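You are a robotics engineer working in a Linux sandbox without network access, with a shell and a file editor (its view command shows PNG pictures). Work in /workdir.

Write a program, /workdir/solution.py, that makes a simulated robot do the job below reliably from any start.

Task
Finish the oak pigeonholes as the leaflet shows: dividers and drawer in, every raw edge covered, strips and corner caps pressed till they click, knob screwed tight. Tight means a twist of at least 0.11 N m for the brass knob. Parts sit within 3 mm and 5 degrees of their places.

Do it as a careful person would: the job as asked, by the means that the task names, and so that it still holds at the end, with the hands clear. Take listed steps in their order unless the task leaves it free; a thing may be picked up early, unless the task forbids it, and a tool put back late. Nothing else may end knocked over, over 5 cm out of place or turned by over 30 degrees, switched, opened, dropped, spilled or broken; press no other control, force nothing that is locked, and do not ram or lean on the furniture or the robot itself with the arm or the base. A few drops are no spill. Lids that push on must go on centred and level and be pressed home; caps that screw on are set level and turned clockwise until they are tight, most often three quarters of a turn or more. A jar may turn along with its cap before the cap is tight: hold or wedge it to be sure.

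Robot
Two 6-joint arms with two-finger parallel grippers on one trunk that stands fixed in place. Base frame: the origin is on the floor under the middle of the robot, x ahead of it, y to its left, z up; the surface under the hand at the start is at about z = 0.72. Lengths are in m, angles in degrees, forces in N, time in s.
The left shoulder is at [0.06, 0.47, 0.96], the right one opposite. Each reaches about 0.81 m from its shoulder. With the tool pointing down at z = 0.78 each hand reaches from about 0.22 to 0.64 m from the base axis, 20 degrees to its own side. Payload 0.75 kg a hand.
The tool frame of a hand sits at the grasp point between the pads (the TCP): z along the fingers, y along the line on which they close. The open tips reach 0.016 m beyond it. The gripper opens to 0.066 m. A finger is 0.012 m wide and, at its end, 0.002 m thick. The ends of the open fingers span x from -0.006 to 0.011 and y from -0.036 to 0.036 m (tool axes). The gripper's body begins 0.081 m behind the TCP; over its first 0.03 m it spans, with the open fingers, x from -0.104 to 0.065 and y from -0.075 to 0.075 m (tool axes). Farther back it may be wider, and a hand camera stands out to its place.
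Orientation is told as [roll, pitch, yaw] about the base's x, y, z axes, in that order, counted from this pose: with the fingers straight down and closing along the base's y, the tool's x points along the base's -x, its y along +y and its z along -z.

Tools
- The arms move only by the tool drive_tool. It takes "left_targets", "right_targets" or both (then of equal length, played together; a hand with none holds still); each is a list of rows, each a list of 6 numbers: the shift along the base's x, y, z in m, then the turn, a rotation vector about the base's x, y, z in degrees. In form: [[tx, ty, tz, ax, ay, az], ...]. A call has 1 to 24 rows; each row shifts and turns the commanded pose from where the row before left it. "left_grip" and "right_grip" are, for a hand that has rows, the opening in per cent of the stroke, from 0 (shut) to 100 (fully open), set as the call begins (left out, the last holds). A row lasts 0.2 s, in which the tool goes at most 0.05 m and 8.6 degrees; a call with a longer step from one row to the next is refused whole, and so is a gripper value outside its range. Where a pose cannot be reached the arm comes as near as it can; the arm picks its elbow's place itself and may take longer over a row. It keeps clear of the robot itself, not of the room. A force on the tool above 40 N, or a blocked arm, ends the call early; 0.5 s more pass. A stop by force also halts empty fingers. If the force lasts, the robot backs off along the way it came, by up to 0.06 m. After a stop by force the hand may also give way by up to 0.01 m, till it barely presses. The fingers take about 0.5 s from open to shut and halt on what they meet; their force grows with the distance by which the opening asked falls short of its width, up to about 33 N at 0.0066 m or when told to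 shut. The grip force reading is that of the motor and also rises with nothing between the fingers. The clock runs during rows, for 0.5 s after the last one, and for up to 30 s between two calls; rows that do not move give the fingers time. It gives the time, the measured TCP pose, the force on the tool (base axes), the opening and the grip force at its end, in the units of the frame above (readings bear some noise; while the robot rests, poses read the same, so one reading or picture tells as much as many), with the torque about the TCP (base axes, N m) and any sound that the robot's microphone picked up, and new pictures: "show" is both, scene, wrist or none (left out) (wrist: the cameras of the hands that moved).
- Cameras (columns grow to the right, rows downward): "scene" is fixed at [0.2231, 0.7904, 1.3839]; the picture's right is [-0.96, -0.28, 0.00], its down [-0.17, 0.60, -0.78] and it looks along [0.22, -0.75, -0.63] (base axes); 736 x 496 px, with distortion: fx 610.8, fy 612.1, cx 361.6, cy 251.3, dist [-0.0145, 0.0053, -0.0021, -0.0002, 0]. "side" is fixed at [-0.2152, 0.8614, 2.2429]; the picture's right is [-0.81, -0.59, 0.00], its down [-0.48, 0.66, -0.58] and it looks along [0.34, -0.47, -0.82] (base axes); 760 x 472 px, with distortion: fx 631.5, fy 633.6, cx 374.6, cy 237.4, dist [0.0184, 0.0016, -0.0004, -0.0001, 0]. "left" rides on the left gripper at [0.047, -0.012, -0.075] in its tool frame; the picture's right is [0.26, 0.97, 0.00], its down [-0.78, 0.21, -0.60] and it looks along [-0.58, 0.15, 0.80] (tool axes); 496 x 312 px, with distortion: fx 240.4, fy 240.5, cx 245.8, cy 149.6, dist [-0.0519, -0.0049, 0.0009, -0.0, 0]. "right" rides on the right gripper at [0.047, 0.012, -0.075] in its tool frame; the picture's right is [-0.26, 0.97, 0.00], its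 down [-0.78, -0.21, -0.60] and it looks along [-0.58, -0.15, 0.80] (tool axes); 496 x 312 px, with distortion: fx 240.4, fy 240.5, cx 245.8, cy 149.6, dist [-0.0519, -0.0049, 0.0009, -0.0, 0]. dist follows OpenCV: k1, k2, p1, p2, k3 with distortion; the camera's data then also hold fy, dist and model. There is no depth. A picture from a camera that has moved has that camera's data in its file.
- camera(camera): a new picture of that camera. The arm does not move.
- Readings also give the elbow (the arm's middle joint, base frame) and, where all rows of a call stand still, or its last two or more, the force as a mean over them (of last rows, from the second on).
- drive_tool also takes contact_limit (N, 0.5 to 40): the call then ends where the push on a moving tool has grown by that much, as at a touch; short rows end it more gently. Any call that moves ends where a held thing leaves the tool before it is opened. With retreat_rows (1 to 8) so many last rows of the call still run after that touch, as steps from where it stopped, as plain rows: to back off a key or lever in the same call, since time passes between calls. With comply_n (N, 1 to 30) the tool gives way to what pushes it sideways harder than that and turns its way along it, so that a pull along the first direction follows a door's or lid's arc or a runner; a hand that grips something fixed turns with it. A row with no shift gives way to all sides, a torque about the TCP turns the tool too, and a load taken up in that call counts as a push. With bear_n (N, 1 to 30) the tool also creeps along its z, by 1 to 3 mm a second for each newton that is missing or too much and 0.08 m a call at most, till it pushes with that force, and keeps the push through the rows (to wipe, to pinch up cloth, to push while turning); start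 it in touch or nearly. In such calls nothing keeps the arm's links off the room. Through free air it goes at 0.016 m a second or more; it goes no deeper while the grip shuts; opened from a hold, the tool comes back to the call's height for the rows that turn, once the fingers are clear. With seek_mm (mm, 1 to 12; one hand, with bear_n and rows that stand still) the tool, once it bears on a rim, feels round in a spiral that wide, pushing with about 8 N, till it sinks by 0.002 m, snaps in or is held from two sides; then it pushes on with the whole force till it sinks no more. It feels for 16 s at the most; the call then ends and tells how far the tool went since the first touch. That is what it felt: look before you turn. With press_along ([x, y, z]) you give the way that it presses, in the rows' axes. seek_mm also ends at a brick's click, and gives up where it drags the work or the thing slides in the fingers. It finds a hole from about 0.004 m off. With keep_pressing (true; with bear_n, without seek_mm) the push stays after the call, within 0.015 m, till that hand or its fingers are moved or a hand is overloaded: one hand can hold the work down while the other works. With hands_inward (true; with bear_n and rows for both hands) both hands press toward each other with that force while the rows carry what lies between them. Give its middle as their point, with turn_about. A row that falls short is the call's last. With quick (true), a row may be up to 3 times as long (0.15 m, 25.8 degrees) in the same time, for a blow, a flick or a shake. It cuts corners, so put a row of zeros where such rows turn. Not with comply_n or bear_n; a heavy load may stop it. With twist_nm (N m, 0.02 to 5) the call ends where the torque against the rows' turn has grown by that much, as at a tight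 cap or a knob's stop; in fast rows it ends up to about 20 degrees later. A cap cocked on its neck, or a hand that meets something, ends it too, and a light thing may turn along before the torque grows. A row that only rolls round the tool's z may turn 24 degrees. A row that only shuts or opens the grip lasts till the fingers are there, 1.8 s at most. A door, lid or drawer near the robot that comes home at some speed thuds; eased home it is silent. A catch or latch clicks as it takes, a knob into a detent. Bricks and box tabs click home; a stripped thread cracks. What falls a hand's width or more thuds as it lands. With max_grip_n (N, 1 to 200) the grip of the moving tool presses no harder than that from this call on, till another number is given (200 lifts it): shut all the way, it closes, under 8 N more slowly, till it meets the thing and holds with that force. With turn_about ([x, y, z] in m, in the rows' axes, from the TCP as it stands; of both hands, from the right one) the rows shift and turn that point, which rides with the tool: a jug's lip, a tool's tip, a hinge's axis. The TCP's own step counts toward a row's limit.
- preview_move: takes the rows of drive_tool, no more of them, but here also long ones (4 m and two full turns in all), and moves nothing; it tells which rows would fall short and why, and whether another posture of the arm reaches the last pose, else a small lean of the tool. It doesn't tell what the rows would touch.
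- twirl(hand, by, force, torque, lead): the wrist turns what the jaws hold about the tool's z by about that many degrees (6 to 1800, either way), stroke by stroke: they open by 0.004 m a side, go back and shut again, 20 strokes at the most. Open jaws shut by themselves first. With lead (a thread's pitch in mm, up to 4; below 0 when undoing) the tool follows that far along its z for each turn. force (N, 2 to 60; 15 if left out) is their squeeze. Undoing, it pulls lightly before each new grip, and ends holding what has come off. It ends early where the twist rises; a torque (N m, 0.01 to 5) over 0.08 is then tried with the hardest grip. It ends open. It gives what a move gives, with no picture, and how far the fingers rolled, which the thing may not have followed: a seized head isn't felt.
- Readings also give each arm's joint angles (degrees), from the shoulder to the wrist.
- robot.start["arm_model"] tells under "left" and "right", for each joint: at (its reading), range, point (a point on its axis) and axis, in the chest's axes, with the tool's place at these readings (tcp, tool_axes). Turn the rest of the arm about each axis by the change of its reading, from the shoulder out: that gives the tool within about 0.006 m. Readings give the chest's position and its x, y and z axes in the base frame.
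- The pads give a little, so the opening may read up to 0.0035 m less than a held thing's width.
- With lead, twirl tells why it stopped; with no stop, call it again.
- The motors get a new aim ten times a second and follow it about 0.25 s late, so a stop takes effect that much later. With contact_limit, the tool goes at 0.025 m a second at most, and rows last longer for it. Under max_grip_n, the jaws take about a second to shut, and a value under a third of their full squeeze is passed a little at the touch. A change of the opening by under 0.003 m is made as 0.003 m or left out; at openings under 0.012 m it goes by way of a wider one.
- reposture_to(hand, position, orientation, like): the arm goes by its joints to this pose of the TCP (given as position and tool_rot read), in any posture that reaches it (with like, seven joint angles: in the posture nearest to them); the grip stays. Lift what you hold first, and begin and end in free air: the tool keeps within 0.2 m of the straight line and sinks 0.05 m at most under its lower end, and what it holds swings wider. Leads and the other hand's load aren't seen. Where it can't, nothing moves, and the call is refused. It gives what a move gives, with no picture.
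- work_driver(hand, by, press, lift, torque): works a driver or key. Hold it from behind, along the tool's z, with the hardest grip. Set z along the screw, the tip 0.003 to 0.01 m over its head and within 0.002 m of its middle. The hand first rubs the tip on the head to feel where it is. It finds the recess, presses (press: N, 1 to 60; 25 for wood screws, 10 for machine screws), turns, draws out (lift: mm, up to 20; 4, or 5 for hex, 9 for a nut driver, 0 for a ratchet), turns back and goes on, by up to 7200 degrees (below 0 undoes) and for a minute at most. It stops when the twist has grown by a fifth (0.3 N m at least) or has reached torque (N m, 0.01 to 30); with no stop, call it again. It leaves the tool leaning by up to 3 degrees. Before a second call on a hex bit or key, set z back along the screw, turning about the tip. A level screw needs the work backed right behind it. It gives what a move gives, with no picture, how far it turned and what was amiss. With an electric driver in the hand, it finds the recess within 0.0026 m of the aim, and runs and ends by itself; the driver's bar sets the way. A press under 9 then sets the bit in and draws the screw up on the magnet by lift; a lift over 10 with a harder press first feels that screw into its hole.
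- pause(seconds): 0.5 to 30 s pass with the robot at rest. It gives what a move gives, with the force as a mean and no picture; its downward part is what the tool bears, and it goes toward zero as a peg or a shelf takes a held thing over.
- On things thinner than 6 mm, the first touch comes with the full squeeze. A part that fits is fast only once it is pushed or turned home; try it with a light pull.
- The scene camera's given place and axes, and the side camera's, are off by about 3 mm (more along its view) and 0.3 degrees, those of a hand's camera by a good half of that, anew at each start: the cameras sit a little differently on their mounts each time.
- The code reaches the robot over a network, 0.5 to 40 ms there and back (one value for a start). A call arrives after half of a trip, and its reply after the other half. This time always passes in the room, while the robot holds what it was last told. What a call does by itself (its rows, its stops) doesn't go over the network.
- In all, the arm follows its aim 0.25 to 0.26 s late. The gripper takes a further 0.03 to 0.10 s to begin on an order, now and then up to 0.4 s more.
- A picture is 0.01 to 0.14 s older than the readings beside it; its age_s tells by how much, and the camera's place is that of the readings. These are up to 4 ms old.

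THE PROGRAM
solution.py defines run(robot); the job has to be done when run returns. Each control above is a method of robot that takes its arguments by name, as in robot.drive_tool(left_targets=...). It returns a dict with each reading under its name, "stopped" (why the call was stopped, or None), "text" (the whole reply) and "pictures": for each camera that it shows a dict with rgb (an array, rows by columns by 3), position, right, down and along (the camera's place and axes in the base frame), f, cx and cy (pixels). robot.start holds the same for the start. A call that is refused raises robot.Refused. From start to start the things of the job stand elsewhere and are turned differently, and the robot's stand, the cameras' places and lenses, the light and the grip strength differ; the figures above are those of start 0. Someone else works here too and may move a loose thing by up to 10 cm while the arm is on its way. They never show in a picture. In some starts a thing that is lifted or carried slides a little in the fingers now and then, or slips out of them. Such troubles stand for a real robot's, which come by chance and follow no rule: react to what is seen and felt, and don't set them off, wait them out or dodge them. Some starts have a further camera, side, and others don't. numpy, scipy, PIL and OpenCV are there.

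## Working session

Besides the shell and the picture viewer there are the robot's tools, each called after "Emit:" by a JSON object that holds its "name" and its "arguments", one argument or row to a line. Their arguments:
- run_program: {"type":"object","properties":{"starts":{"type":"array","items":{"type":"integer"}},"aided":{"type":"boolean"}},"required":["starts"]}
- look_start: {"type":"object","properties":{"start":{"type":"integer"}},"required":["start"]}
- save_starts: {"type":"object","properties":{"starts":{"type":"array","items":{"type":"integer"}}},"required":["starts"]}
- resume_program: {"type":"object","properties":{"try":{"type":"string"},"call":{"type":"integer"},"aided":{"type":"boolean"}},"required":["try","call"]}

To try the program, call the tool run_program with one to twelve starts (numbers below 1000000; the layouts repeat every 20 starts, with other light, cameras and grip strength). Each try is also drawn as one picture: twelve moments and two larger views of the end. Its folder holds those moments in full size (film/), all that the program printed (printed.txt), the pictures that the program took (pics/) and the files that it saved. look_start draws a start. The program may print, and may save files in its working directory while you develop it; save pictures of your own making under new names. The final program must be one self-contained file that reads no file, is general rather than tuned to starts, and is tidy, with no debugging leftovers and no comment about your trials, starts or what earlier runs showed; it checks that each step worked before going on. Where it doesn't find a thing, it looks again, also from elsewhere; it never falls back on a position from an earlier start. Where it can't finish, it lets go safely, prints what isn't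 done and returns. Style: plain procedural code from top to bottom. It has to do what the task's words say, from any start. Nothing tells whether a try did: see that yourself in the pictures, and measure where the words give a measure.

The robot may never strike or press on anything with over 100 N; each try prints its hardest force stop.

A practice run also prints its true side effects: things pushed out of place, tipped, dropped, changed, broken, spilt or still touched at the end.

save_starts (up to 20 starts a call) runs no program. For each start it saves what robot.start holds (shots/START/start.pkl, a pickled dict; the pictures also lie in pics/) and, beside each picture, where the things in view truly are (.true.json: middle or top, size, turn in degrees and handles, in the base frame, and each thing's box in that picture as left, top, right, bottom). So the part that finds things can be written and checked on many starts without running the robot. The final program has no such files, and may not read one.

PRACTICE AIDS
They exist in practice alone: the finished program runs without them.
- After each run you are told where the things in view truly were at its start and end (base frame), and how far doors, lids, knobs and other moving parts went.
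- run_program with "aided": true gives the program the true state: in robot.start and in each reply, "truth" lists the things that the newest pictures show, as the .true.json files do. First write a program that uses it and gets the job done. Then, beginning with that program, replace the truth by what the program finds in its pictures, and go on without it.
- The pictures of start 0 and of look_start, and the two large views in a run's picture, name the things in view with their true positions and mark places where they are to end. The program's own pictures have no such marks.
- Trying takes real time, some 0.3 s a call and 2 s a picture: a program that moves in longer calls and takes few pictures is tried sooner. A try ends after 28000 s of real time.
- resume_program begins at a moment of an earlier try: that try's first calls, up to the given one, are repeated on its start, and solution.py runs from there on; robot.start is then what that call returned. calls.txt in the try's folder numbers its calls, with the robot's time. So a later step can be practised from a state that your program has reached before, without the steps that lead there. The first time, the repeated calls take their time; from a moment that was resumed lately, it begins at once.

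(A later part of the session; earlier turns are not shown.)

```bash
cd /workdir; cat src/e_track.py; cat src/f_move.py
```

```text
# ---------------------------------------------------------------- where the hands really are

BASE, OFFSETS, MOUNT, LOCAL = (slice(i, i + 6) for i in range(0, 24, 6))
LOCAL_SPREAD = spread(0.6, 0.6, 0.6, 0.14, 0.14, 0.14)
SLACKER = spread(1.6, 1, 2, 0.8, 4, 1.2)
FINGER_HULLS = [np.array([(-1.5, 0, 16), (8.3, 0, 16), (8.3, 2, 16), (-1.5, 2, 16), (-28, 7, -60), (-28, 30, -60),
                          (22, 6, -50), (22, 30, -50)], float),
                np.array([(x, y, z) for x, z in ((20, -44), (31, -52), (31, -66), (0, -66)) for y in (7, 30)], float)]
FINGER_LINES = np.array([[(-2.64, 0.22, 12), (-19.39, 4.78, -35)], [(9.03, 3.45, 12), (18.52, 23.6, -35)]])
TIP, TIP_EDGE = np.array([3.4, 0.0, 15.8]), np.array([8.5, 0.0, 15.8])


def new_arm(start, hand):
    """An arm's readings, and the errors that lie between them and its true pose in the kit's frame."""
    geometry, tool = arm_geometry(start, hand), read_tool(start, hand)
    joints = inverse(geometry, tool, np.array(start[hand + "_joint angles"])[JOINTS])[0]
    cov = spread(6, 6, 6, 0.4, 0.4, 0.4, 0.5, 0.7, 0.9, 2, 2, 1.5, 1.2, 1.2, 1.8, 0.2, 0.2, 0.2, 0, 0, 0, 0, 0, 0)
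    cov[LOCAL, LOCAL] = LOCAL_SPREAD
    return {"hand": hand, "geometry": geometry, "joints": joints, "width": start[hand + "_grip_width"] * 1000,
            "base": pose(), "offsets": np.zeros(6), "local": np.zeros(6), "cov": cov,
            "mount": inv(tool) @ read_picture(start["pictures"][hand])["stated"],
            "aim": forward(geometry, joints + droop(geometry, joints))[0], "slack": np.zeros(6),
            "target": None, "force": np.zeros(3), "held": None, "grasp": pose(), "grasped": pose(), "play": None,
            "failed": []}


def tool_pose(arm):
    return arm["base"] @ forward(arm["geometry"], arm["joints"] + arm["offsets"])[0] @ from_step(arm["local"])


def joints_for(arm, target, near):
    """The joint readings at which the tool truly has this pose, and by how much they miss it."""
    wanted = inv(arm["base"]) @ target @ inv(from_step(arm["local"]))
    joints, miss = inverse(arm["geometry"], wanted, near + arm["offsets"])
    return joints - arm["offsets"], miss


def take_readings(cell, reply):
    """Follows both arms to their new readings; what was learnt for one spot fades as a hand leaves it."""
    cell["reply"] = reply
    heard = str(reply.get("heard") or "")
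    cell["clicks"] += heard.count("snap") - heard.count("pop")
    for hand, arm in cell["arms"].items():
        tool = read_tool(reply, hand)
        moved = gap(tool, forward(arm["geometry"], arm["joints"])[0])
        kept = np.exp(-np.linalg.norm(moved[:3]) / 250 - np.linalg.norm(moved[3:]) / 60 - 0.01)
        arm["joints"] = inverse(arm["geometry"], tool, np.array(reply[hand + "_joint angles"])[JOINTS])[0]
        arm["width"] = reply[hand + "_grip_width"] * 1000
        arm["local"] *= kept
        arm["cov"][LOCAL] *= kept
        arm["cov"][:, LOCAL] *= kept
        arm["cov"][LOCAL, LOCAL] += (1 - kept ** 2) * LOCAL_SPREAD
        if arm["held"]:
            place_body(cell, arm["held"], tool_pose(arm) @ arm["grasp"])


def place_body(cell, name, T):
    cell["bodies"][name] = (cell["bodies"][name][0], T)


def without(bodies, name):
    return {other: body for other, body in bodies.items() if other != name}


def camera_errors(arm):
    """How each of the arm's errors moves its camera, as a step in the camera's frame."""
    T, J, _ = forward(arm["geometry"], arm["joints"] + arm["offsets"])
    from_tool = step_map(inv(arm["mount"]))
    in_tool = np.r_[T[:3, :3].T @ J[:3], T[:3, :3].T @ J[3:]]
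    return np.c_[step_map(inv(tool_pose(arm) @ arm["mount"])), from_tool @ in_tool, np.eye(6), from_tool]


def correct_arm(arm, H, step, info):
    """Spreads a measured step over the arm's errors (a Kalman update)."""
    cov, prior = arm["cov"], H @ arm["cov"] @ H.T
    info = np.linalg.solve(np.eye(6) + info @ spread(0.15, 0.15, 0.15, 0.05, 0.05, 0.05), info)
    change = cov @ H.T @ np.linalg.solve(prior, step)
    cov -= cov @ H.T @ np.linalg.solve(np.eye(6) + info @ prior, info) @ H @ cov
    arm["cov"] = (cov + cov.T) / 2
    arm["base"] = from_step(change[BASE]) @ arm["base"]
    arm["offsets"] += change[OFFSETS]
    arm["mount"] = arm["mount"] @ from_step(change[MOUNT])
    arm["local"] += change[LOCAL]


def finger_points(arm, points, side):
    """Points of one finger in the camera's frame."""
    return apply(inv(arm["mount"]), (points + (0, arm["width"] / 2, 0)) * (1, side, 1))


def hand_view(arm, picture):
    """A hand camera's picture with its own fingers masked."""
    view = read_picture(picture)
    fingers = np.zeros(view["robot"].shape, np.uint8)
    for side in (-1, 1):
        for hull in FINGER_HULLS:
            mixes = np.linspace(hull[:, None], hull[None], 5).reshape(-1, 3)
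            pixels = project(view, finger_points(arm, mixes, side))
            cv2.fillConvexPoly(fingers, cv2.convexHull(np.round(pixels).astype(np.int32)), 1)
    fingers = cv2.dilate(fingers, np.ones((3, 3), np.uint8))
    return {**view, "hand": arm["hand"], "robot": np.maximum(view["robot"], fingers)}


def calibrate_mount(arm, picture):
    """Finds how the camera sits on the hand from the outline of the fingers."""
    view = read_picture(picture)
    view["robot"][:] = 0
    for reach, tries in ((14, 60), (4, 0)):
        points, normals = [], []
        for side in (-1, 1):
            middle = project(view, finger_points(arm, FINGER_LINES.mean((0, 1)), side))
            for ends in FINGER_LINES:
                line = finger_points(arm, np.linspace(*ends, 30), side)
                pixels = project(view, line)
                normal = np.gradient(pixels, axis=0)[:, ::-1] * (1, -1)
                normal *= np.sign(normal[15] @ (pixels[15] - middle)) / np.hypot(*normal.T)[:, None]
                points.append(line)
                normals.append(normal)
        points = np.concatenate(points)
        edges = {"point": points, "pixel": project(view, points), "normal": np.concatenate(normals),
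                 "before": np.full(len(points), ROBOT), "after": np.full(len(points), TABLE)}
        offsets, scores, _ = edge_candidates(view, edges, reach, 3)
        step, info = solve_edges(-edge_jacobian(view, edges, pose()), offsets, scores, np.zeros(6),
                                 arm["cov"][MOUNT, MOUNT], tries)
        arm["mount"] = arm["mount"] @ from_step(step)
    correct_arm(arm, np.eye(24)[MOUNT], np.zeros(6), info / 4)


def locate_hand(cell, arm, view, wanted):
    """Corrects the arm's pose from a picture of things whose poses are known; tells whether they fitted."""
    H = camera_errors(arm)
    camera = tool_pose(arm) @ arm["mount"]
    step, info, fitted, shown = match(view, cell["bodies"], camera, wanted, camera, H @ arm["cov"] @ H.T, "camera")
    good = fitted > max(30, 0.45 * shown)
    if good:
        correct_arm(arm, H, step, info)
    NOTE("hand", arm["hand"], step, fitted, shown, "" if good else "BAD")
    return good


def fit_held(cell, arm, view, grasp, prior):
    """The grasp near a given one at which the held part fits a hand's view, and how many edge points fit and show."""
    tool, name, viewer = tool_pose(arm), arm["held"], cell["arms"][view["hand"]]
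    place_body(cell, name, tool @ grasp)
    camera = tool_pose(viewer) @ viewer["mount"]
    step, _, fitted, shown = match(view, cell["bodies"], camera, [name], tool @ pose(*TIP), prior, "bodies")
    return pose(*TIP) @ from_step(step) @ pose(*-TIP) @ grasp, fitted, shown


def locate_held(cell, arm, view):
    """Corrects where the held part sits in the fingers; it may have slid down or swung round in them."""
    down = -tool_pose(arm)[2, :3] * (1, 0, 1)
    slack = np.outer(np.r_[4 * down, 0, 0, 0], np.r_[4 * down, 0, 0, 0]) + arm["play"] * SLACKER
    near = fit_held(cell, arm, view, arm["grasped"], arm["play"])
    far = fit_held(cell, arm, view, arm["grasped"], slack)
    if max(near[1], far[1]) < 0.5 * near[2] and cell["parts"][arm["held"]]["depths"][0] > 12:
        starts = (pose(*TIP + fall * down, 0, swing) @ pose(*-TIP)
                  for fall, swing in product(range(-7, 29, 7), (-10, 0, 10)))
        far = max((fit_held(cell, arm, view, start @ arm["grasped"], slack) for start in starts),
                  key=lambda fit: fit[1])
    slid = far[1] > max(near[1] + np.clip(0.4 * far[2], 12, 22), 0.5 * far[2])
    NOTE("held", to_step(pose(*-TIP) @ near[0] @ inv(arm["grasped"]) @ pose(*TIP)), *near[1:], "| far", to_step(pose(*-TIP) @ far[0] @ inv(arm["grasped"]) @ pose(*TIP)), *far[1:], "SLID" if slid else "")
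    if slid:
        arm["grasp"] = arm["grasped"] = far[0]
    elif near[1] > 0.35 * near[2]:
        arm["grasp"] = near[0]
    place_body(cell, arm["held"], tool_pose(arm) @ arm["grasp"])


# ---------------------------------------------------------------- moving

JOINT_STRIDE = 13.0


def shifted(T, step):
    """The pose after a shift and a turn about its own origin, both in the parent's axes."""
    out = from_step(np.asarray(step, float))
    out[:3, :3] = out[:3, :3] @ T[:3, :3]
    out[:3, 3] += T[:3, 3]
    return out


def between(start, end, stride, turn):
    """Poses along the straight way, at most a stride (mm) and a turn (degrees) apart."""
    way = gap(end, start)
    count = max(1, int(np.ceil(max(np.linalg.norm(way[:3]) / stride, np.linalg.norm(way[3:]) / turn))))
    return [shifted(start, way * (i + 1) / count) for i in range(count)]


def send(cell, arm, aims, **options):
    """Commands these poses (base frame) row by row; gives the reply."""
    rows, last = [], arm["aim"]
    for aim in aims:
        for T in between(last, aim, 49, 8.5):
            rows.append((gap(T, last) * (1e-3, 1e-3, 1e-3, 1, 1, 1)).tolist())
            last = T
    if "grip" in options:
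        options[arm["hand"] + "_grip"] = float(np.clip(options.pop("grip") / 0.66, 0, 100))
    for first in range(0, len(rows), 24):
        reply = cell["robot"].drive_tool(**{arm["hand"] + "_targets": rows[first:first + 24]}, **options)
        take_readings(cell, reply)
        if reply["stopped"]:
            break
    arm["aim"] = last
    if reply["stopped"] or "out of reach" in reply["text"]:
        arm["slack"] = np.zeros(6)
        rest_aim(arm, 1.0)
    if arm["held"] and ("left the tool" in (reply["stopped"] or "") or arm["width"] < 1.0):
        name, arm["held"] = arm["held"], None
        raise Slipped(f"the {name} slipped out of the {arm['hand']} hand")
    if reply["stopped"] and "twist_nm" not in options:
        raise Trouble(f"the {arm['hand']} hand was stopped: {reply['stopped']}")
    return reply


def rest_aim(arm, trust):
    """Draws the remembered aim toward the one that explains where the free arm has come to rest."""
    arm["aim"] = shifted(arm["aim"], trust * gap(aim_for(arm["geometry"], arm["joints"], arm["slack"]), arm["aim"]))


def joint_path(arm, targets, stride, turn, start=None):
    """Joint readings along straight lines through the targets, and the number of each one's target."""
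    T = tool_pose(arm) if start is None else start
    path, legs = [joints_for(arm, T, arm["joints"])[0]], [0]
    low, high = arm["geometry"]["range"].T
    for leg, target in enumerate(targets):
        steps = between(T, target, stride, turn)
        for i, T in enumerate(steps):
            joints, miss = joints_for(arm, T, path[-1])
            straight = joints[2] < 22 or joints[4] < 11
            if miss > 0.1 or straight or np.any(joints < low + 2) or np.any(joints > high - 2):
                raise Trouble(f"the {arm['hand']} arm can't reach {np.round(target[:3, 3])}")
            count = int(np.abs(joints - path[-1]).max() / JOINT_STRIDE) + 2
            path.extend(np.linspace(path[-1], joints, count)[1:])
            legs.extend(np.linspace(legs[-1], leg + (i + 1) / len(steps), count)[1:])
    return path, legs


def follow(cell, arm, path, forces, point, **options):
    """Leads the joints along a path in spite of droop and friction, while a point of the tool pushes with forces."""
    aims, last = [], path[0]
    for joints, force in zip(path[1:], forces[1:]):
        T, J, _ = forward(arm["geometry"], joints)
        force = force @ arm["base"][:3, :3]
        load = SOFTNESS * (np.degrees(force @ J[:3]) + np.cross(T[:3, :3] @ point, force) @ J[3:]) / 1000
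        turning = np.abs(joints + load - last) > 0.06
        arm["slack"] = np.where(turning, np.sign(joints + load - last), arm["slack"])
        last = np.where(turning, joints + load, last)
        aims.append(aim_for(arm["geometry"], joints, arm["slack"], load))
    return send(cell, arm, aims + aims[-1:], **options)


def move(cell, arm, *targets, stride=35.0, turn=7.0, **options):
    """Takes the tool through free air by these true poses of the kit's frame."""
    path, _ = joint_path(arm, targets, stride, turn)
    reply = follow(cell, arm, path, np.zeros((len(path), 3)), TIP, **options)
    rest_aim(arm, 0.6)
    arm["target"], arm["force"] = None, np.zeros(3)
    NOTE("move", arm["hand"], gap(tool_pose(arm), targets[-1]))
    return reply


def bear(cell, arm, *steps, point=TIP, stride=2.5, turn=1.0, **options):
    """Works in touch with things: each step is a pose to go toward and a force (N) to push with there."""
    targets, forces = zip(*steps)
    path, legs = joint_path(arm, targets, stride, turn, arm["target"])
    forces = np.array([arm["force"], *forces], float)
    forces = np.array([np.interp(legs, np.arange(len(forces)), column) for column in forces.T]).T
    arm["target"], arm["force"] = targets[-1], forces[-1]
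    return follow(cell, arm, path, forces, point, **options)


def set_grip(cell, arm, width, **options):
    return send(cell, arm, [arm["aim"]], grip=width, **options)


def picture_from(cell, arm):
    reply = send(cell, arm, [arm["aim"]], show="wrist")
    return hand_view(arm, reply["pictures"][arm["hand"]])


def tool_at(point, yaw, lean=0.0):
    """The tool's pose with its fingertips at this point; a positive lean points them along the yaw's direction."""
    return pose(*point, yaw, -lean) @ DOWN @ pose(*-TIP)
```

```bash
cd /workdir; cat src/a_head.py src/b_shapes.py
```

```text
"""Assembles the oak pigeonholes with two arms, guided by the hand cameras.

Lengths are in mm and poses are 4 x 4 matrices.  The kit frame lies on the
packing board under the middle of the carcass: x toward the carcass's TOP,
z up.  Each picture is matched against a drawing of the kit, which tells where
the camera and the part in the fingers really are.
"""
from functools import lru_cache
from itertools import islice, product

import cv2
import numpy as np
from scipy import ndimage, optimize
from scipy.spatial import cKDTree
from scipy.spatial.transform import Rotation


class Trouble(Exception):
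    """A step did not work."""


class Slipped(Trouble):
    """The part has left the fingers."""


# ---------------------------------------------------------------- poses

def pose(x=0.0, y=0.0, z=0.0, yaw=0.0, pitch=0.0, roll=0.0):
    T = np.eye(4)
    T[:3, :3] = Rotation.from_euler("ZYX", [yaw, pitch, roll], degrees=True).as_matrix()
    T[:3, 3] = x, y, z
    return T


def inv(T):
    out = np.eye(4)
    out[:3, :3] = T[:3, :3].T
    out[:3, 3] = -T[:3, :3].T @ T[:3, 3]
    return out


def apply(T, points):
    return np.asarray(points, float) @ T[:3, :3].T + T[:3, 3]


def from_step(v):
    """The pose of a shift (mm) and a rotation vector (degrees)."""
    T = np.eye(4)
    T[:3, :3] = Rotation.from_rotvec(np.radians(v[3:6])).as_matrix()
    T[:3, 3] = v[:3]
    return T


def to_step(T):
    return np.r_[T[:3, 3], np.degrees(Rotation.from_matrix(T[:3, :3]).as_rotvec())]


def step_map(T):
    """Turns a small step in the frame T into the same step in T's parent frame."""
    R = T[:3, :3]
    A = np.zeros((6, 6))
    A[:3, :3] = A[3:, 3:] = R
    A[:3, 3:] = np.radians(np.cross(T[:3, 3], R.T).T)
    return A


def spread(*sigmas):
    return np.diag(np.square(np.array(sigmas, float)))



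# ---------------------------------------------------------------- the drawing of the kit

TABLE_TOP = 720.0
RIM = 90.0
STRIP_HEAD = 8.0
SIDES = [(s, t) for s in (-1, 1) for t in (-1, 1)]


def carcass_shape():
    groove, slot, cuts = [RAW_SIDE, RAW_SIDE, WHITE], [SLOT] * 3, []
    for s, t in SIDES:
        cuts.append(((s * 94, t * 47.5 - 8.5, 6), (s * 97, t * 47.5 + 8.5, RIM), groove))
        cuts.append(((t * 32 - 6.5, s * 134.45, 6), (t * 32 + 6.5, s * 137.45, RIM), groove))
    for s in (-1, 1):
        cuts.append(((s * 102 - 2.5, -122.5, RIM - 9), (s * 102 + 2.5, 122.5, RIM), slot))
        cuts.append(((-82, s * 142.45 - 2.5, RIM - 9), (82, s * 142.45 + 2.5, RIM), slot))
    hollow = ((-94, -134.45, 6), (94, 134.45, RIM), [OAK, OAK, WHITE])
    walls = [((s * x, s * y, 0), (s * 110, s * 150.45, RIM)) for s in (-1, 1) for x, y in ((94, -150), (-110, 134.45))]
    return make_shape([block((-110, -150.45, 0), (110, 150.45, RIM), [OAK, OAK, RAW], cuts + [hollow] + cuts[:8]),
                       block((25, -25, 6), (75, 25, 6.1), [LABEL] * 3)],
                      [drum((s * 102, t * 142.45, RIM), 3.4, 0, [HOLE] * 2) for s, t in SIDES], walls)


def divider_shape(length, thickness, slot, grooved):
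    y = thickness / 2
    cuts = [((t * 32 - 6.5, s * y, -84), (t * 32 + 6.5, s * (y - 3), 0), [RAW_SIDE] * 3) for s, t in SIDES if grooved]
    cuts.append(((-slot / 2, -2.5, -9), (slot / 2, 2.5, 0), [SLOT] * 3))
    return make_shape([block((-length / 2, -y, -84), (length / 2, y, 0), [RAW_SIDE, OAK, RAW], cuts)])


def strip_shape(length, width):
    paints = [STRIP_SIDE, STRIP_SIDE, STRIP]
    return make_shape([block((-length / 2, -width / 2, -STRIP_HEAD), (length / 2, width / 2, 0), paints, radius=1.0),
                       block((12 - length / 2, -2, -14), (length / 2 - 12, 2, -STRIP_HEAD), paints)])


def cap_shape():
    return make_shape([block((-8, -8, -10), (8, 8, 0), [BRASS_SIDE, BRASS_SIDE, BRASS], radius=1.7)],
                      [drum((0, 0, -10), 3, 8, [BRASS_SIDE] * 2)])


def drawer_shape():
    hollow = ((-34.5, -23, -88), (34.5, 27, -16), [INSIDE] * 3)
    return make_shape([block((-38.5, -27, -12), (38.5, 27, 0), [OAK, OAK, FRONT], radius=0.5),
                       block((-38.4, -26.9, -92), (38.4, 26.9, -12), [GREY] * 3, [hollow])],
                      [drum((0, 0, 0), 3.2, 0, [HOLE] * 2)])


def knob_shape():
    return make_shape([], [drum((0, 0, 0), 12, 10.5, [BRASS_SIDE, BRASS], 1.0),
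                           drum((0, 0, -10.5), 5, 9, [BRASS_SIDE] * 2), drum((0, 0, -19.5), 8, 2, [BRASS_SIDE] * 2),
                           drum((0, 0, -21.5), 2.7, 9, [GREY] * 2)])


def board_shape(parts):
    blocks = [block((-175, -430, -18), (175, 430, 0), [BOARD_SIDE, BOARD_SIDE, BOARD]),
              block((-180, -3000, -40), (3000, 3000, -18), [TABLE] * 3)]
    for s, t in SIDES:
        corner = (s * 122.8, t * 163.2, 0)
        blocks.append(block(corner, (s * 81.4, t * 151.9, 12), [RAW_SIDE, RAW_SIDE, BRACKET]))
        blocks.append(block(corner, (s * 111.5, t * 121.8, 12), [RAW_SIDE, RAW_SIDE, BRACKET]))
    for part in parts:
        if part["kind"] == "strip":
            middle, half = part["nest"][:3, 3] * (1, 1, 0), part["foot"][0] / 2
            slot = (middle + (-half - 1, -2.6, 0.5), middle + (half + 1, 2.6, 8), [REST] * 3)
            blocks.append(block(middle - (half + 5, 5.1, 0), middle + (half + 5, 5.1, 8), [REST, REST, BOARD], [slot]))
    holes = [drum(part["nest"][:3, 3] * (1, 1, 0), 3.4, 0, [HOLE] * 2) for part in parts
             if part["kind"] in ("cap", "knob")]
    return make_shape(blocks, holes)


def kit_parts():
    """The parts in the leaflet's order.

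    A part's origin is the middle of its top and its length lies along x.  Its
    foot (length, width, depth under the top) is what goes into the carcass,
    its nest is where it is packed and its home is where it belongs.
    """
    parts = {}

    def add(name, kind, size, foot, shape, nest, home):
        parts[name] = {"name": name, "kind": kind, "size": size, "foot": foot, "shape": shape, "nest": nest,
                       "home": home, **HANDLING[kind]}

    upright, short = divider_shape(192.8, 16, 164, True), divider_shape(83.7, 12, 55, False)
    for name, y, home in (("left upright", 390, 47.5), ("right upright", 340, -47.5)):
        add(name, "divider", (192.8, 16), (192.8, 16, 84), upright, pose(50, y, 72), pose(0, home, RIM))
    for name, nest, home in (("middle divider", (105, 290), (-32, 0)), ("right divider", (105, 240), (32, -94.95)),
                             ("left divider", (-5, 290), (32, 94.95))):
        add(name, "divider", (83.7, 12), (83.7, 12, 84), short, pose(*nest, 72), pose(*home, RIM, 90))
    for corner, nest, s, t in (("far right", 390, 1, -1), ("far left", 306, 1, 1), ("near left", 264, -1, 1),
                               ("near right", 348, -1, -1)):
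        add(corner + " cap", "cap", (16, 16), (0, 6, 18), cap_shape(), pose(-115, nest, 10),
            pose(s * 102, t * 142.45, RIM + 10))
    top = RIM + STRIP_HEAD
    for i, (wall, s) in enumerate({"far": 1, "near": -1}.items()):
        add(wall + " strip", "strip", (268, 16), (244, 4, 14), strip_shape(268, 16), pose(-5, -244 + 39 * i, 16),
            pose(s * 102, 0, top, 90))
    for wall, nest, y in (("right wall", -400, -142.45), ("left wall", -283, 142.45), ("right upright", -361, -47.5),
                          ("left upright", -322, 47.5)):
        add(wall + " strip", "strip", (187, 16), (163, 4, 14), strip_shape(187, 16), pose(-55, nest, 16),
            pose(0, y, top))
    for i, divider in enumerate(["right divider", "left divider", "middle divider"]):
        add(divider + " strip", "strip", (78, 12), (54, 4, 14), strip_shape(78, 12), pose(110, -283 - 39 * i, 16),
            parts[divider]["home"] @ pose(z=STRIP_HEAD))
    add("drawer", "drawer", (77, 54), (76.8, 53.8, 92), drawer_shape(), pose(-10, 225, 92), pose(-66, 0, top, -90))
    add("knob", "knob", (24, 24), (0, 5.5, 30.5), knob_shape(), pose(-115, 215, 21.5), pose(-66, 0, top + 21.5))
    return parts


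def kit_bodies(parts):
    """The shapes of the kit as it is packed, with their poses."""
    bodies = {"board": (board_shape(parts.values()), pose()), "carcass": (carcass_shape(), pose())}
    bodies.update({name: (part["shape"], part["nest"]) for name, part in parts.items()})
    return bodies


# How each kind of part is handled.
#   depths, alongs, yaws: how far below its top, where along its length and which ways round it may be gripped
#   turns: which ways round it may sit
#   travel, loose: how deep its foot goes in, and how far of that it is simply lowered
#   entered: from what depths on it counts as having found its hole, and as being in it
#   dip, roll: how it is tilted as it enters (mm from end to end, degrees)
#   short: how far from the end and from the side of the hole its leading corner comes down
#   entry: that corner's way in; each stage is x, y (None: still short), z, the shares of dip and roll, and the push
MIDDLING = np.linspace(-0.24, 0.24, 9)
PANEL_ENTRY = [(None, None, -4, 1, 1, (0, 0, -0.4)), (1.2, None, -4, 1, 1, (0.4, 0, -0.4)),
               (1.2, None, -4, 0, 1, (0.4, 0, -0.5)), (0.8, 0.8, -4, 0, 1, (0, 0.6, -0.5)),
               (0, 0.2, -5, 0, 0, (0, 0, -1.3))]
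STRIP_ENTRY = [(None, None, -2, 1, 1, (0, 0, -2)), (None, 1, -3.8, 1, 1, (0, 1, -3)),
               (None, 0.5, -5.6, 1, 0, (0, 0.6, -3)), (None, -1.2, -5.6, 1, 0, (0, -0.8, -3)),
               (2, 0.3, -5.6, 0.8, 0, (1.4, 0, -3)), (1.5, 0, -5.4, 0, 0, (1.2, 0, -3))]
CAP_ENTRY = [(None, None, -1.5, 1, 1, (0, 0, -1)), (None, 0.8, -2.5, 0, 1, (0, 0.6, -1.5)),
             (0, 0.2, -5, 0, 0, (0, 0, -1.3))]
KNOB_ENTRY = [(None, None, -1.2, 1, 1, (0, 0, -1)), (None, 0.8, -2.2, 0, 1, (0, 0.6, -1.5)),
              (0, 0.2, -2.5, 0, 0, (0, 0, -1.3))]
HANDLING = {
    "divider": {"depths": (36, 29, 22), "alongs": MIDDLING, "yaws": (0, 180), "turns": (0, 180), "travel": 84,
                "loose": 84, "entered": (3.5, 6.6), "dip": 7, "roll": 20, "short": (2.5, 3), "entry": PANEL_ENTRY},
    "cap": {"depths": (7.7,), "alongs": (0,), "yaws": (0, 90, 180, 270), "turns": (0, 90, 180, 270), "travel": 8,
            "loose": 7, "entered": (2, 4.2), "dip": 0, "roll": 20, "short": (0, 1.4), "entry": CAP_ENTRY},
    "strip": {"depths": (6.4,), "alongs": (0, 0.04, -0.04, 0.08, -0.08), "yaws": (0, 180), "turns": (0, 180),
              "travel": 6, "loose": 5.4, "dip": 9, "roll": 20, "short": (7, 2.2), "entry": STRIP_ENTRY},
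    "drawer": {"depths": (28, 20, 13), "alongs": (0,), "yaws": (0, 180), "turns": (0,), "travel": 92,
               "loose": 62, "entered": (3.5, 6.6), "dip": 7, "roll": 6, "short": (3, 3), "entry": PANEL_ENTRY},
    "knob": {"depths": (9,), "alongs": (0,), "yaws": range(0, 360, 45), "turns": range(0, 360, 45), "travel": 9,
             "loose": 3, "entered": (-0.3, 0.3), "dip": 0, "roll": 18, "short": (0, 1), "entry": KNOB_ENTRY},
}
CLICKING, SMALL = ("cap", "strip"), ("cap", "strip", "knob")
```

```bash
cd /workdir; cp -r src old/src_ctx16; cat dev/lg.sh; sed -n 1,80p src/c_wsearch.py; ls runs | tail -5; ls runs/* | tail -30
```

```text
#!/bin/bash
# lg.sh RUN from to [grep -E pattern]
awk -v a=$2 -v b=$3 '$1+0>=a && $1+0<=b' /workdir/runs/$1*/log.txt | grep -E "${4:-.}" | tr -s ' ' | sed 's/\[ /[/g; s/ \]/]/g' | cut -c1-${W:-170}


# ---------------------------------------------------------------- searching

def top_view(view, camera, centre, half, scale):
    """The picture's changes of colour along x and y on the level plane through the centre."""
    steps = np.arange(-half, half + 1) * scale
    points = apply(inv(camera), np.stack(np.broadcast_arrays(steps[None], steps[:, None], 0.0), -1) + centre)
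    pixels = project(view, points)
    seen = in_frame(view, pixels, 3) & (points[..., 2] > 15) & (sample(view["robot"], pixels) == 0)
    colour = cv2.GaussianBlur(np.log(sample(view["rgb"], pixels) + 12) @ COLOUR_AXES.T, (0, 0), 1.0)
    seen = ndimage.binary_erosion(seen, iterations=2)[..., None]
    return np.gradient(colour, axis=1) * seen, np.gradient(colour, axis=0) * seen


def likely_poses(view, camera, shape, T, radius, count):
    """Level poses within a radius of T at which the outline of the shape's top shows best."""
    points, steps = shape["points"], shape["steps"]
    top = (points[:, 2] > points[:, 2].max() - 0.01) & (np.abs(steps[:, 2]) < 1e-6)
    points, steps = points[top], steps[top]
    size = np.hypot(*points[:, :2].T).max()
    scale = max(0.7, size / 70)
    own, half = int(size / scale) + 2, int((size + radius) / scale) + 2
    along_x, along_y = top_view(view, camera, T[:3, 3] + (0, 0, points[0, 2]), half, scale)
    normals = np.radians(np.arange(12) * 15)
    strengths = [np.linalg.norm(along_x * np.cos(a) + along_y * np.sin(a), axis=2) for a in normals]
    strengths = [np.tanh((one - strengths[i - 6]) / 0.05).astype(np.float32) for i, one in enumerate(strengths)]
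    yaws, scores = np.arange(0, 180, np.clip(np.degrees(2.5 * scale / size), 2, 15)), []
    for yaw in yaws:
        cells = np.round(apply(pose(yaw=yaw), points)[:, :2] / scale).astype(int) + own
        bins = np.round((np.degrees(np.arctan2(steps[:, 1], steps[:, 0])) + yaw + 90) / 15).astype(int) % 12
        score = 0
        for i in np.unique(bins):
            template = np.zeros((2 * own + 1, 2 * own + 1), np.float32)
            template[cells[bins == i, 1], cells[bins == i, 0]] = 1
            score = score + cv2.matchTemplate(strengths[i], template, cv2.TM_CCORR)
        scores.append(score)
    best, which = np.max(scores, 0), np.argmax(scores, 0)
    rows, columns = np.nonzero(best == ndimage.maximum_filter(best, int(8 / scale) | 1))
    order = np.argsort(-best[rows, columns])[:count]
    return [pose(*(T[:2, 3] + (np.array([column, row]) + own - half) * scale), T[2, 3], yaws[which[row, column]] + flip)
            for row, column in zip(rows[order], columns[order]) for flip in (0, 180)]


def find_kit(bodies, picture):
    """The kit's pose in the base frame from a fixed camera's picture, or None."""
    view = read_picture(picture)
    found, most = None, 250
    for kit in likely_poses(view, view["stated"], bodies["carcass"][0], pose(450, 0, TABLE_TOP + 18), 250, 5):
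        for prior in (spread(5, 5, 6, 0.3, 0.3, 1.5), spread(2, 2, 3, 0.2, 0.2, 0.5)):
            camera = inv(kit) @ view["stated"]
            step, _, fitted, shown = match(view, bodies, camera, list(bodies), pose(), prior, "camera")
            kit = kit @ inv(from_step(step))
            NOTE("kit", to_step(kit), fitted, shown)
            if fitted < 0.4 * shown:
                break
        if fitted > max(most, 0.55 * shown):
            found, most = kit, fitted
            if fitted > 0.7 * shown:
                break
    return found


def fit_body(bodies, view, camera, name, T, prior):
    """The pose near T at which a body fits the picture best, and how many of its edge points fit and are in view."""
    step, _, fitted, shown = match(view, {**bodies, name: (bodies[name][0], T)}, camera, [name], T, prior, "bodies")
    return T @ from_step(step), fitted, shown
046_start109
046_start28
046_start29
046_start69
046_start88
film
film.png
log.txt
pics
printed.txt
replies.pkl
solution.py
states.pkl

runs/046_start69:
calls.txt
film
film.png
log.txt
pics
printed.txt
replies.pkl
solution.py
states.pkl

runs/046_start88:
calls.txt
film
film.png
log.txt
pics
printed.txt
replies.pkl
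solution.py
states.pkl
```

```bash
cd /workdir; cat tmp/d3.py; cat dev/mk.py; grep -n "STAND\b" src/*.py
```

```text
EARLY={102:(-20,250,0),103:(0,190,0),105:(-58,205,0),106:(15,243,8)}
LATE={107:(-30,193,0),108:(10,196,0),109:(60,300,15)}
def MOVE(cell,x,y,yaw):
    D=cell['parts']['drawer']
    for _ in range(5):
        plan=best_plan(cell,D,cell['bodies']['drawer'][1],pose(x,y,92,yaw))
        if not plan: print('no plan to displace'); return
        arm=call_up(cell,plan['hand'])
        if take(cell,arm,D,plan): break
    stand_down(cell,arm,D,plan); travel(cell,arm,PARKED[arm['hand']])
    place_body(cell,'drawer',D['nest']); CHECK(cell,'displaced')
def run(robot):
    cell=FRESH(robot); s=START()
    try:
        if s in EARLY: MOVE(cell,*EARLY[s])
        JOB(cell,[n for n,p in cell['parts'].items() if p['kind']=='divider'],knob=False)
        if s in LATE: MOVE(cell,*LATE[s])
        JOB(cell,['drawer'],knob=False)
        for hand,arm in cell['arms'].items():
            let_go(cell,arm); travel(cell,arm,PARKED[hand])
    except Exception:
        NOTE('FAILED',traceback.format_exc()); print(traceback.format_exc()[-300:])
    print(cell['fitted'])
import sys,glob
src=''.join(open(f).read() for f in sorted(glob.glob('/workdir/src/*.py')))
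src=src.replace('COUNT(length)','int(length / 1.5) + 1')
open('/workdir/solution.py','w').write(src+'\n\n'+open('/workdir/dev/harness.py').read()+'\n\n'+open(sys.argv[1]).read())
src/g_plan.py:11:STAND = pose(-152, 0, 84, 90)
src/g_plan.py:194:        return [STAND]
src/h_job.py:591:        seats = (pose(*STAND[:2, 3], part["foot"][2], yaw) for yaw in (90, -90))
src/h_job.py:611:            on_board = plan["place"] is STAND or plan["place"] is part["nest"]
```

```bash
cd /workdir; cat dev/harness.py; for r in 102 104 107 110 113; do echo == $r; awk '/PLAN drawer/{f=1} f{print} /grip drawer/{if(f) exit}' runs/043_start$r/log.txt | grep -E "hand|see|PLAN|grip" | tr -s ' ' | cut -c1-140; done
```

```text
# dev-only: logging proxy, checkpoints
import pickle,time,copy,os,traceback
np.set_printoptions(precision=2,suppress=True,linewidth=250)
DEV={'n':0,'t0':time.time(),'log':False}
def NOTE(*a):
    if DEV['log']:
        with open('log.txt','a') as o: print(DEV['n'],*[round(float(x),2) if isinstance(x,float) else x for x in a],file=o)
class Proxy:
    def __init__(s,robot): s._r=robot; s.start=robot.start; s.Refused=robot.Refused; DEV['log']=True
    def __getattr__(s,name):
        f=getattr(s._r,name)
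        def call(**k):
            r=f(**k); DEV['n']+=1
            ex=[l for l in r['text'].split('\n') if not l.startswith(('left_','right_','chest','clock','left joints','right joints','stops so far'))]
            if ex and name!='camera': NOTE('***',name,ex)
            DEV['last']=r
            with open('replies.pkl','ab') as o: pickle.dump((DEV['n'],name,k,r),o)
            return r
        return call
def slim(cell):
    return copy.deepcopy({k:v for k,v in cell.items() if k not in('robot','reply','bodies','parts')})|{'poses':{n:b[1].copy() for n,b in cell['bodies'].items()}}
def SNAP(cell,tag=''):
    if DEV['log']:
        with open('states.pkl','ab') as o: pickle.dump((DEV['n'],tag,slim(cell)),o)
def CHECK(cell,tag):
    SNAP(cell,'CHECK '+tag); NOTE('== CHECK',tag,'clock',cell['reply']['clock'],'real',round(time.time()-DEV['t0']),'cpu',round(time.process_time()))
def stream(path):
    with open(path,'rb') as f:
        while True:
            try: yield pickle.load(f)
            except (EOFError,pickle.UnpicklingError): return
def fatten(s):
    parts=kit_parts(); B=kit_bodies(parts); cell=copy.deepcopy(s); poses=cell.pop('poses')
    cell.setdefault('searched',[]); [a.setdefault('failed',[]) for a in cell['arms'].values()]
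    cell['parts']=parts; cell['bodies']={n:(B[n][0],poses[n]) for n in poses}
    return cell
def RESUME(robot,run,call):
    import glob
    d=sorted(glob.glob(f'/workdir/runs/{run}*'))[0]
    s=[s for n,t,s in stream(d+'/states.pkl') if n==call][-1]
    cell=fatten(s); cell['robot']=Proxy(robot); cell['reply']=robot.start; DEV['n']=call
    return cell
def FRESH(robot):
    parts = kit_parts()
    cell = {"robot": Proxy(robot), "reply": robot.start, "clicks": 0, "clicks before": 0, "parts": parts, "bodies": kit_bodies(parts),
            "fitted": [], "loose": {"drawer"}, "searched": [], "arms": {hand: new_arm(robot.start, hand) for hand in PARKED}}
    for hand, arm in cell["arms"].items():
        calibrate_mount(arm, robot.start["pictures"][hand])
    find_start(cell); CHECK(cell,'start')
    return cell
def START(): return int(os.getcwd().split('start')[-1])
def JOB(cell,only=None,knob=True):
    try:
        for name,part in cell['parts'].items():
            if name not in cell['fitted'] and (only is None or name in only):
                fit_part(cell,part); CHECK(cell,name)
        if knob: tighten_knob(cell); CHECK(cell,'tight')
    except Exception:
        NOTE('FAILED',traceback.format_exc()); print(traceback.format_exc()[-300:]); CHECK(cell,'failed')
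def DROP(cell,name,h,dx=0,dy=0,yaw=0,roll=0,pitch=0,fit=True):
    part=cell['parts'][name]
    try:
        plan=plan_carry(cell,part,cell['bodies'][name][1]) or next(lifting_plans(cell,part,cell['bodies'][name][1])); arm=call_up(cell,plan['hand'])
        try:
            if take(cell,arm,part,plan):
                T=raised(tool_pose(arm),h-20); move(cell,arm,T,shifted(T,(dx,dy,0,roll,pitch,yaw)))
                arm['held']=None; set_grip(cell,arm,66)
        except Slipped as e: NOTE('NATURAL SLIP'); arm['held']=None
        CHECK(cell,'dropped '+name)
        search(cell,name)
        if fit=='carry':
            for _ in range(6):
                if carry(cell,part): break
            else: raise Trouble('six tries')
            cell['fitted'].append(name); cell['loose'].discard(name); look(cell,max(cell['arms'].values(),key=lambda a:np.linalg.norm(gap(PARKED[a['hand']],tool_pose(a))[:3])),True)
            CHECK(cell,'OK '+name); print('ok',name)
        elif fit: fit_part(cell,part); CHECK(cell,'OK '+name); print('ok',name)
    except Exception:
        NOTE('FAILED',traceback.format_exc()); print(name,traceback.format_exc()[-70:]); CHECK(cell,'failed '+name)
        for hand,arm in cell['arms'].items():
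            try: arm['held']=None; set_grip(cell,arm,50); move(cell,arm,tool_pose(arm)@pose(z=-40)); travel(cell,arm,PARKED[hand])
            except Exception: NOTE('FAILED TO PARK',traceback.format_exc()); return False
    return True
def NO_DIVIDERS(cell):
    for n in list(cell['parts']):
        if n.endswith(('upright strip','divider strip')): del cell['parts'][n]
def REFIT(cell,name,look_first=True):
    try:
        if look_first: search(cell,name)
        fit_part(cell,cell['parts'][name]); CHECK(cell,'OK '+name); print('ok',name); return True
    except Exception:
        NOTE('FAILED',traceback.format_exc()); print(name,traceback.format_exc()[-200:]); CHECK(cell,'failed '+name)
def SWAP(cell,a,b):
    a,b=cell['parts'][a],cell['parts'][b]; a['home'],b['home']=b['home'],a['home']
== 102
642 PLAN drawer left 0.43 [ 0. 0. -26.45] [ 0.26 0. -0.97] ('left', True)
645 hand left [ 1.55 -0.09 0.43 -0.01 -0.23 -0.05] 102 111 
645 see drawer [ 0.38 0.6 0.06 -0.01 -0. -0.17] 95 95
647 hand left [ 0.47 0.26 -0.63 0.03 -0.09 -0.08] 88 92 
647 see drawer [-0.42 0.21 0.04 -0.04 -0.02 0.02] 86 105
649 hand left [-0.21 -0.46 0.53 -0.01 -0.05 -0.03] 25 33 BAD
651 grip drawer 52.1 of 54 [ 0.22 0.61 0.27 -0.31 -0.23 0.41]
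== 104
813 PLAN drawer left 0.61 [ 0. 0. -26.45] [ 0.26 0. -0.97] ('left', True)
816 hand left [ 1.24 -0.31 -0.43 0.06 -0.21 -0.05] 101 113 
816 see drawer [-0.85 0.02 0.05 -0.01 0.05 0.44] 91 91
818 hand left [ 0.72 0.08 -0.44 0.06 -0.12 -0.06] 86 91 
818 see drawer [-0.44 0.34 0.19 -0.03 -0.01 0.12] 97 111
820 hand left [-0.11 -0.5 0.55 -0.02 -0.02 -0.03] 23 29 BAD
821 grip drawer 51.8 of 54 [-0.54 -0.3 -1.19 0.09 0.02 0.04]
== 107
673 PLAN drawer left 0.48 [ 0. 0. -26.45] [ 0.26 0. -0.97] ('left', True)
676 hand left [ 1.41 0.1 -0.06 0.04 -0.23 0. ] 104 104 
676 see drawer [-0.7 0.4 0.24 0.01 0.02 0.05] 93 93
678 hand left [ 0.63 0.32 -0.36 0.05 -0.12 -0.08] 88 89 
678 see drawer [-0.32 0.23 0.1 -0.01 -0.01 0.08] 85 105
680 hand left [-0.44 -0.58 0.57 -0.02 -0.06 -0.06] 25 29 BAD
682 grip drawer 52.4 of 54 [ 0.21 0.82 -0.13 0.21 0.03 0.12]
== 110
672 PLAN drawer left 0.49 [ 0. 0. -26.45] [ 0.26 0. -0.97] ('left', True)
675 hand left [ 1.4 -0.1 -0.5 0.06 -0.17 -0.07] 109 115 
675 see drawer [-0.32 0.36 0.15 -0.01 0.03 -0.34] 91 92
677 hand left [ 0.71 0.24 -0.61 0.07 -0.1 -0.09] 80 86 
677 see drawer [-0.6 0.37 0.26 -0.03 -0.01 0.16] 98 112
679 hand left [-0.04 -0. -0.01 0. 0. -0.01] 19 19 BAD
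681 grip drawer 51.8 of 54 [-0.71 -0.3 -1.03 -0.09 0.27 -0.08]
== 113
661 PLAN drawer left 0.62 [ -0. 0. -25.95] [ 0.34 0. -0.94] ('left', True)
664 hand left [ 1.29 0.25 0.14 0.04 -0.19 -0.08] 98 106 
664 see drawer [ 0.21 0.61 0.01 -0.01 0.02 -0.1 ] 88 88
666 hand left [ 0.6 0.11 -0.36 0.04 -0.11 -0.03] 62 72 
666 see drawer [-0.3 0.4 0.29 -0.01 -0.05 0.04] 83 103
668 hand left [-0.14 0.01 -0.03 0. -0.01 -0.01] 16 16 BAD
671 grip drawer 52.1 of 54 [-0.07 -0.61 -1.01 -0.15 -0.12 -0.05]
```

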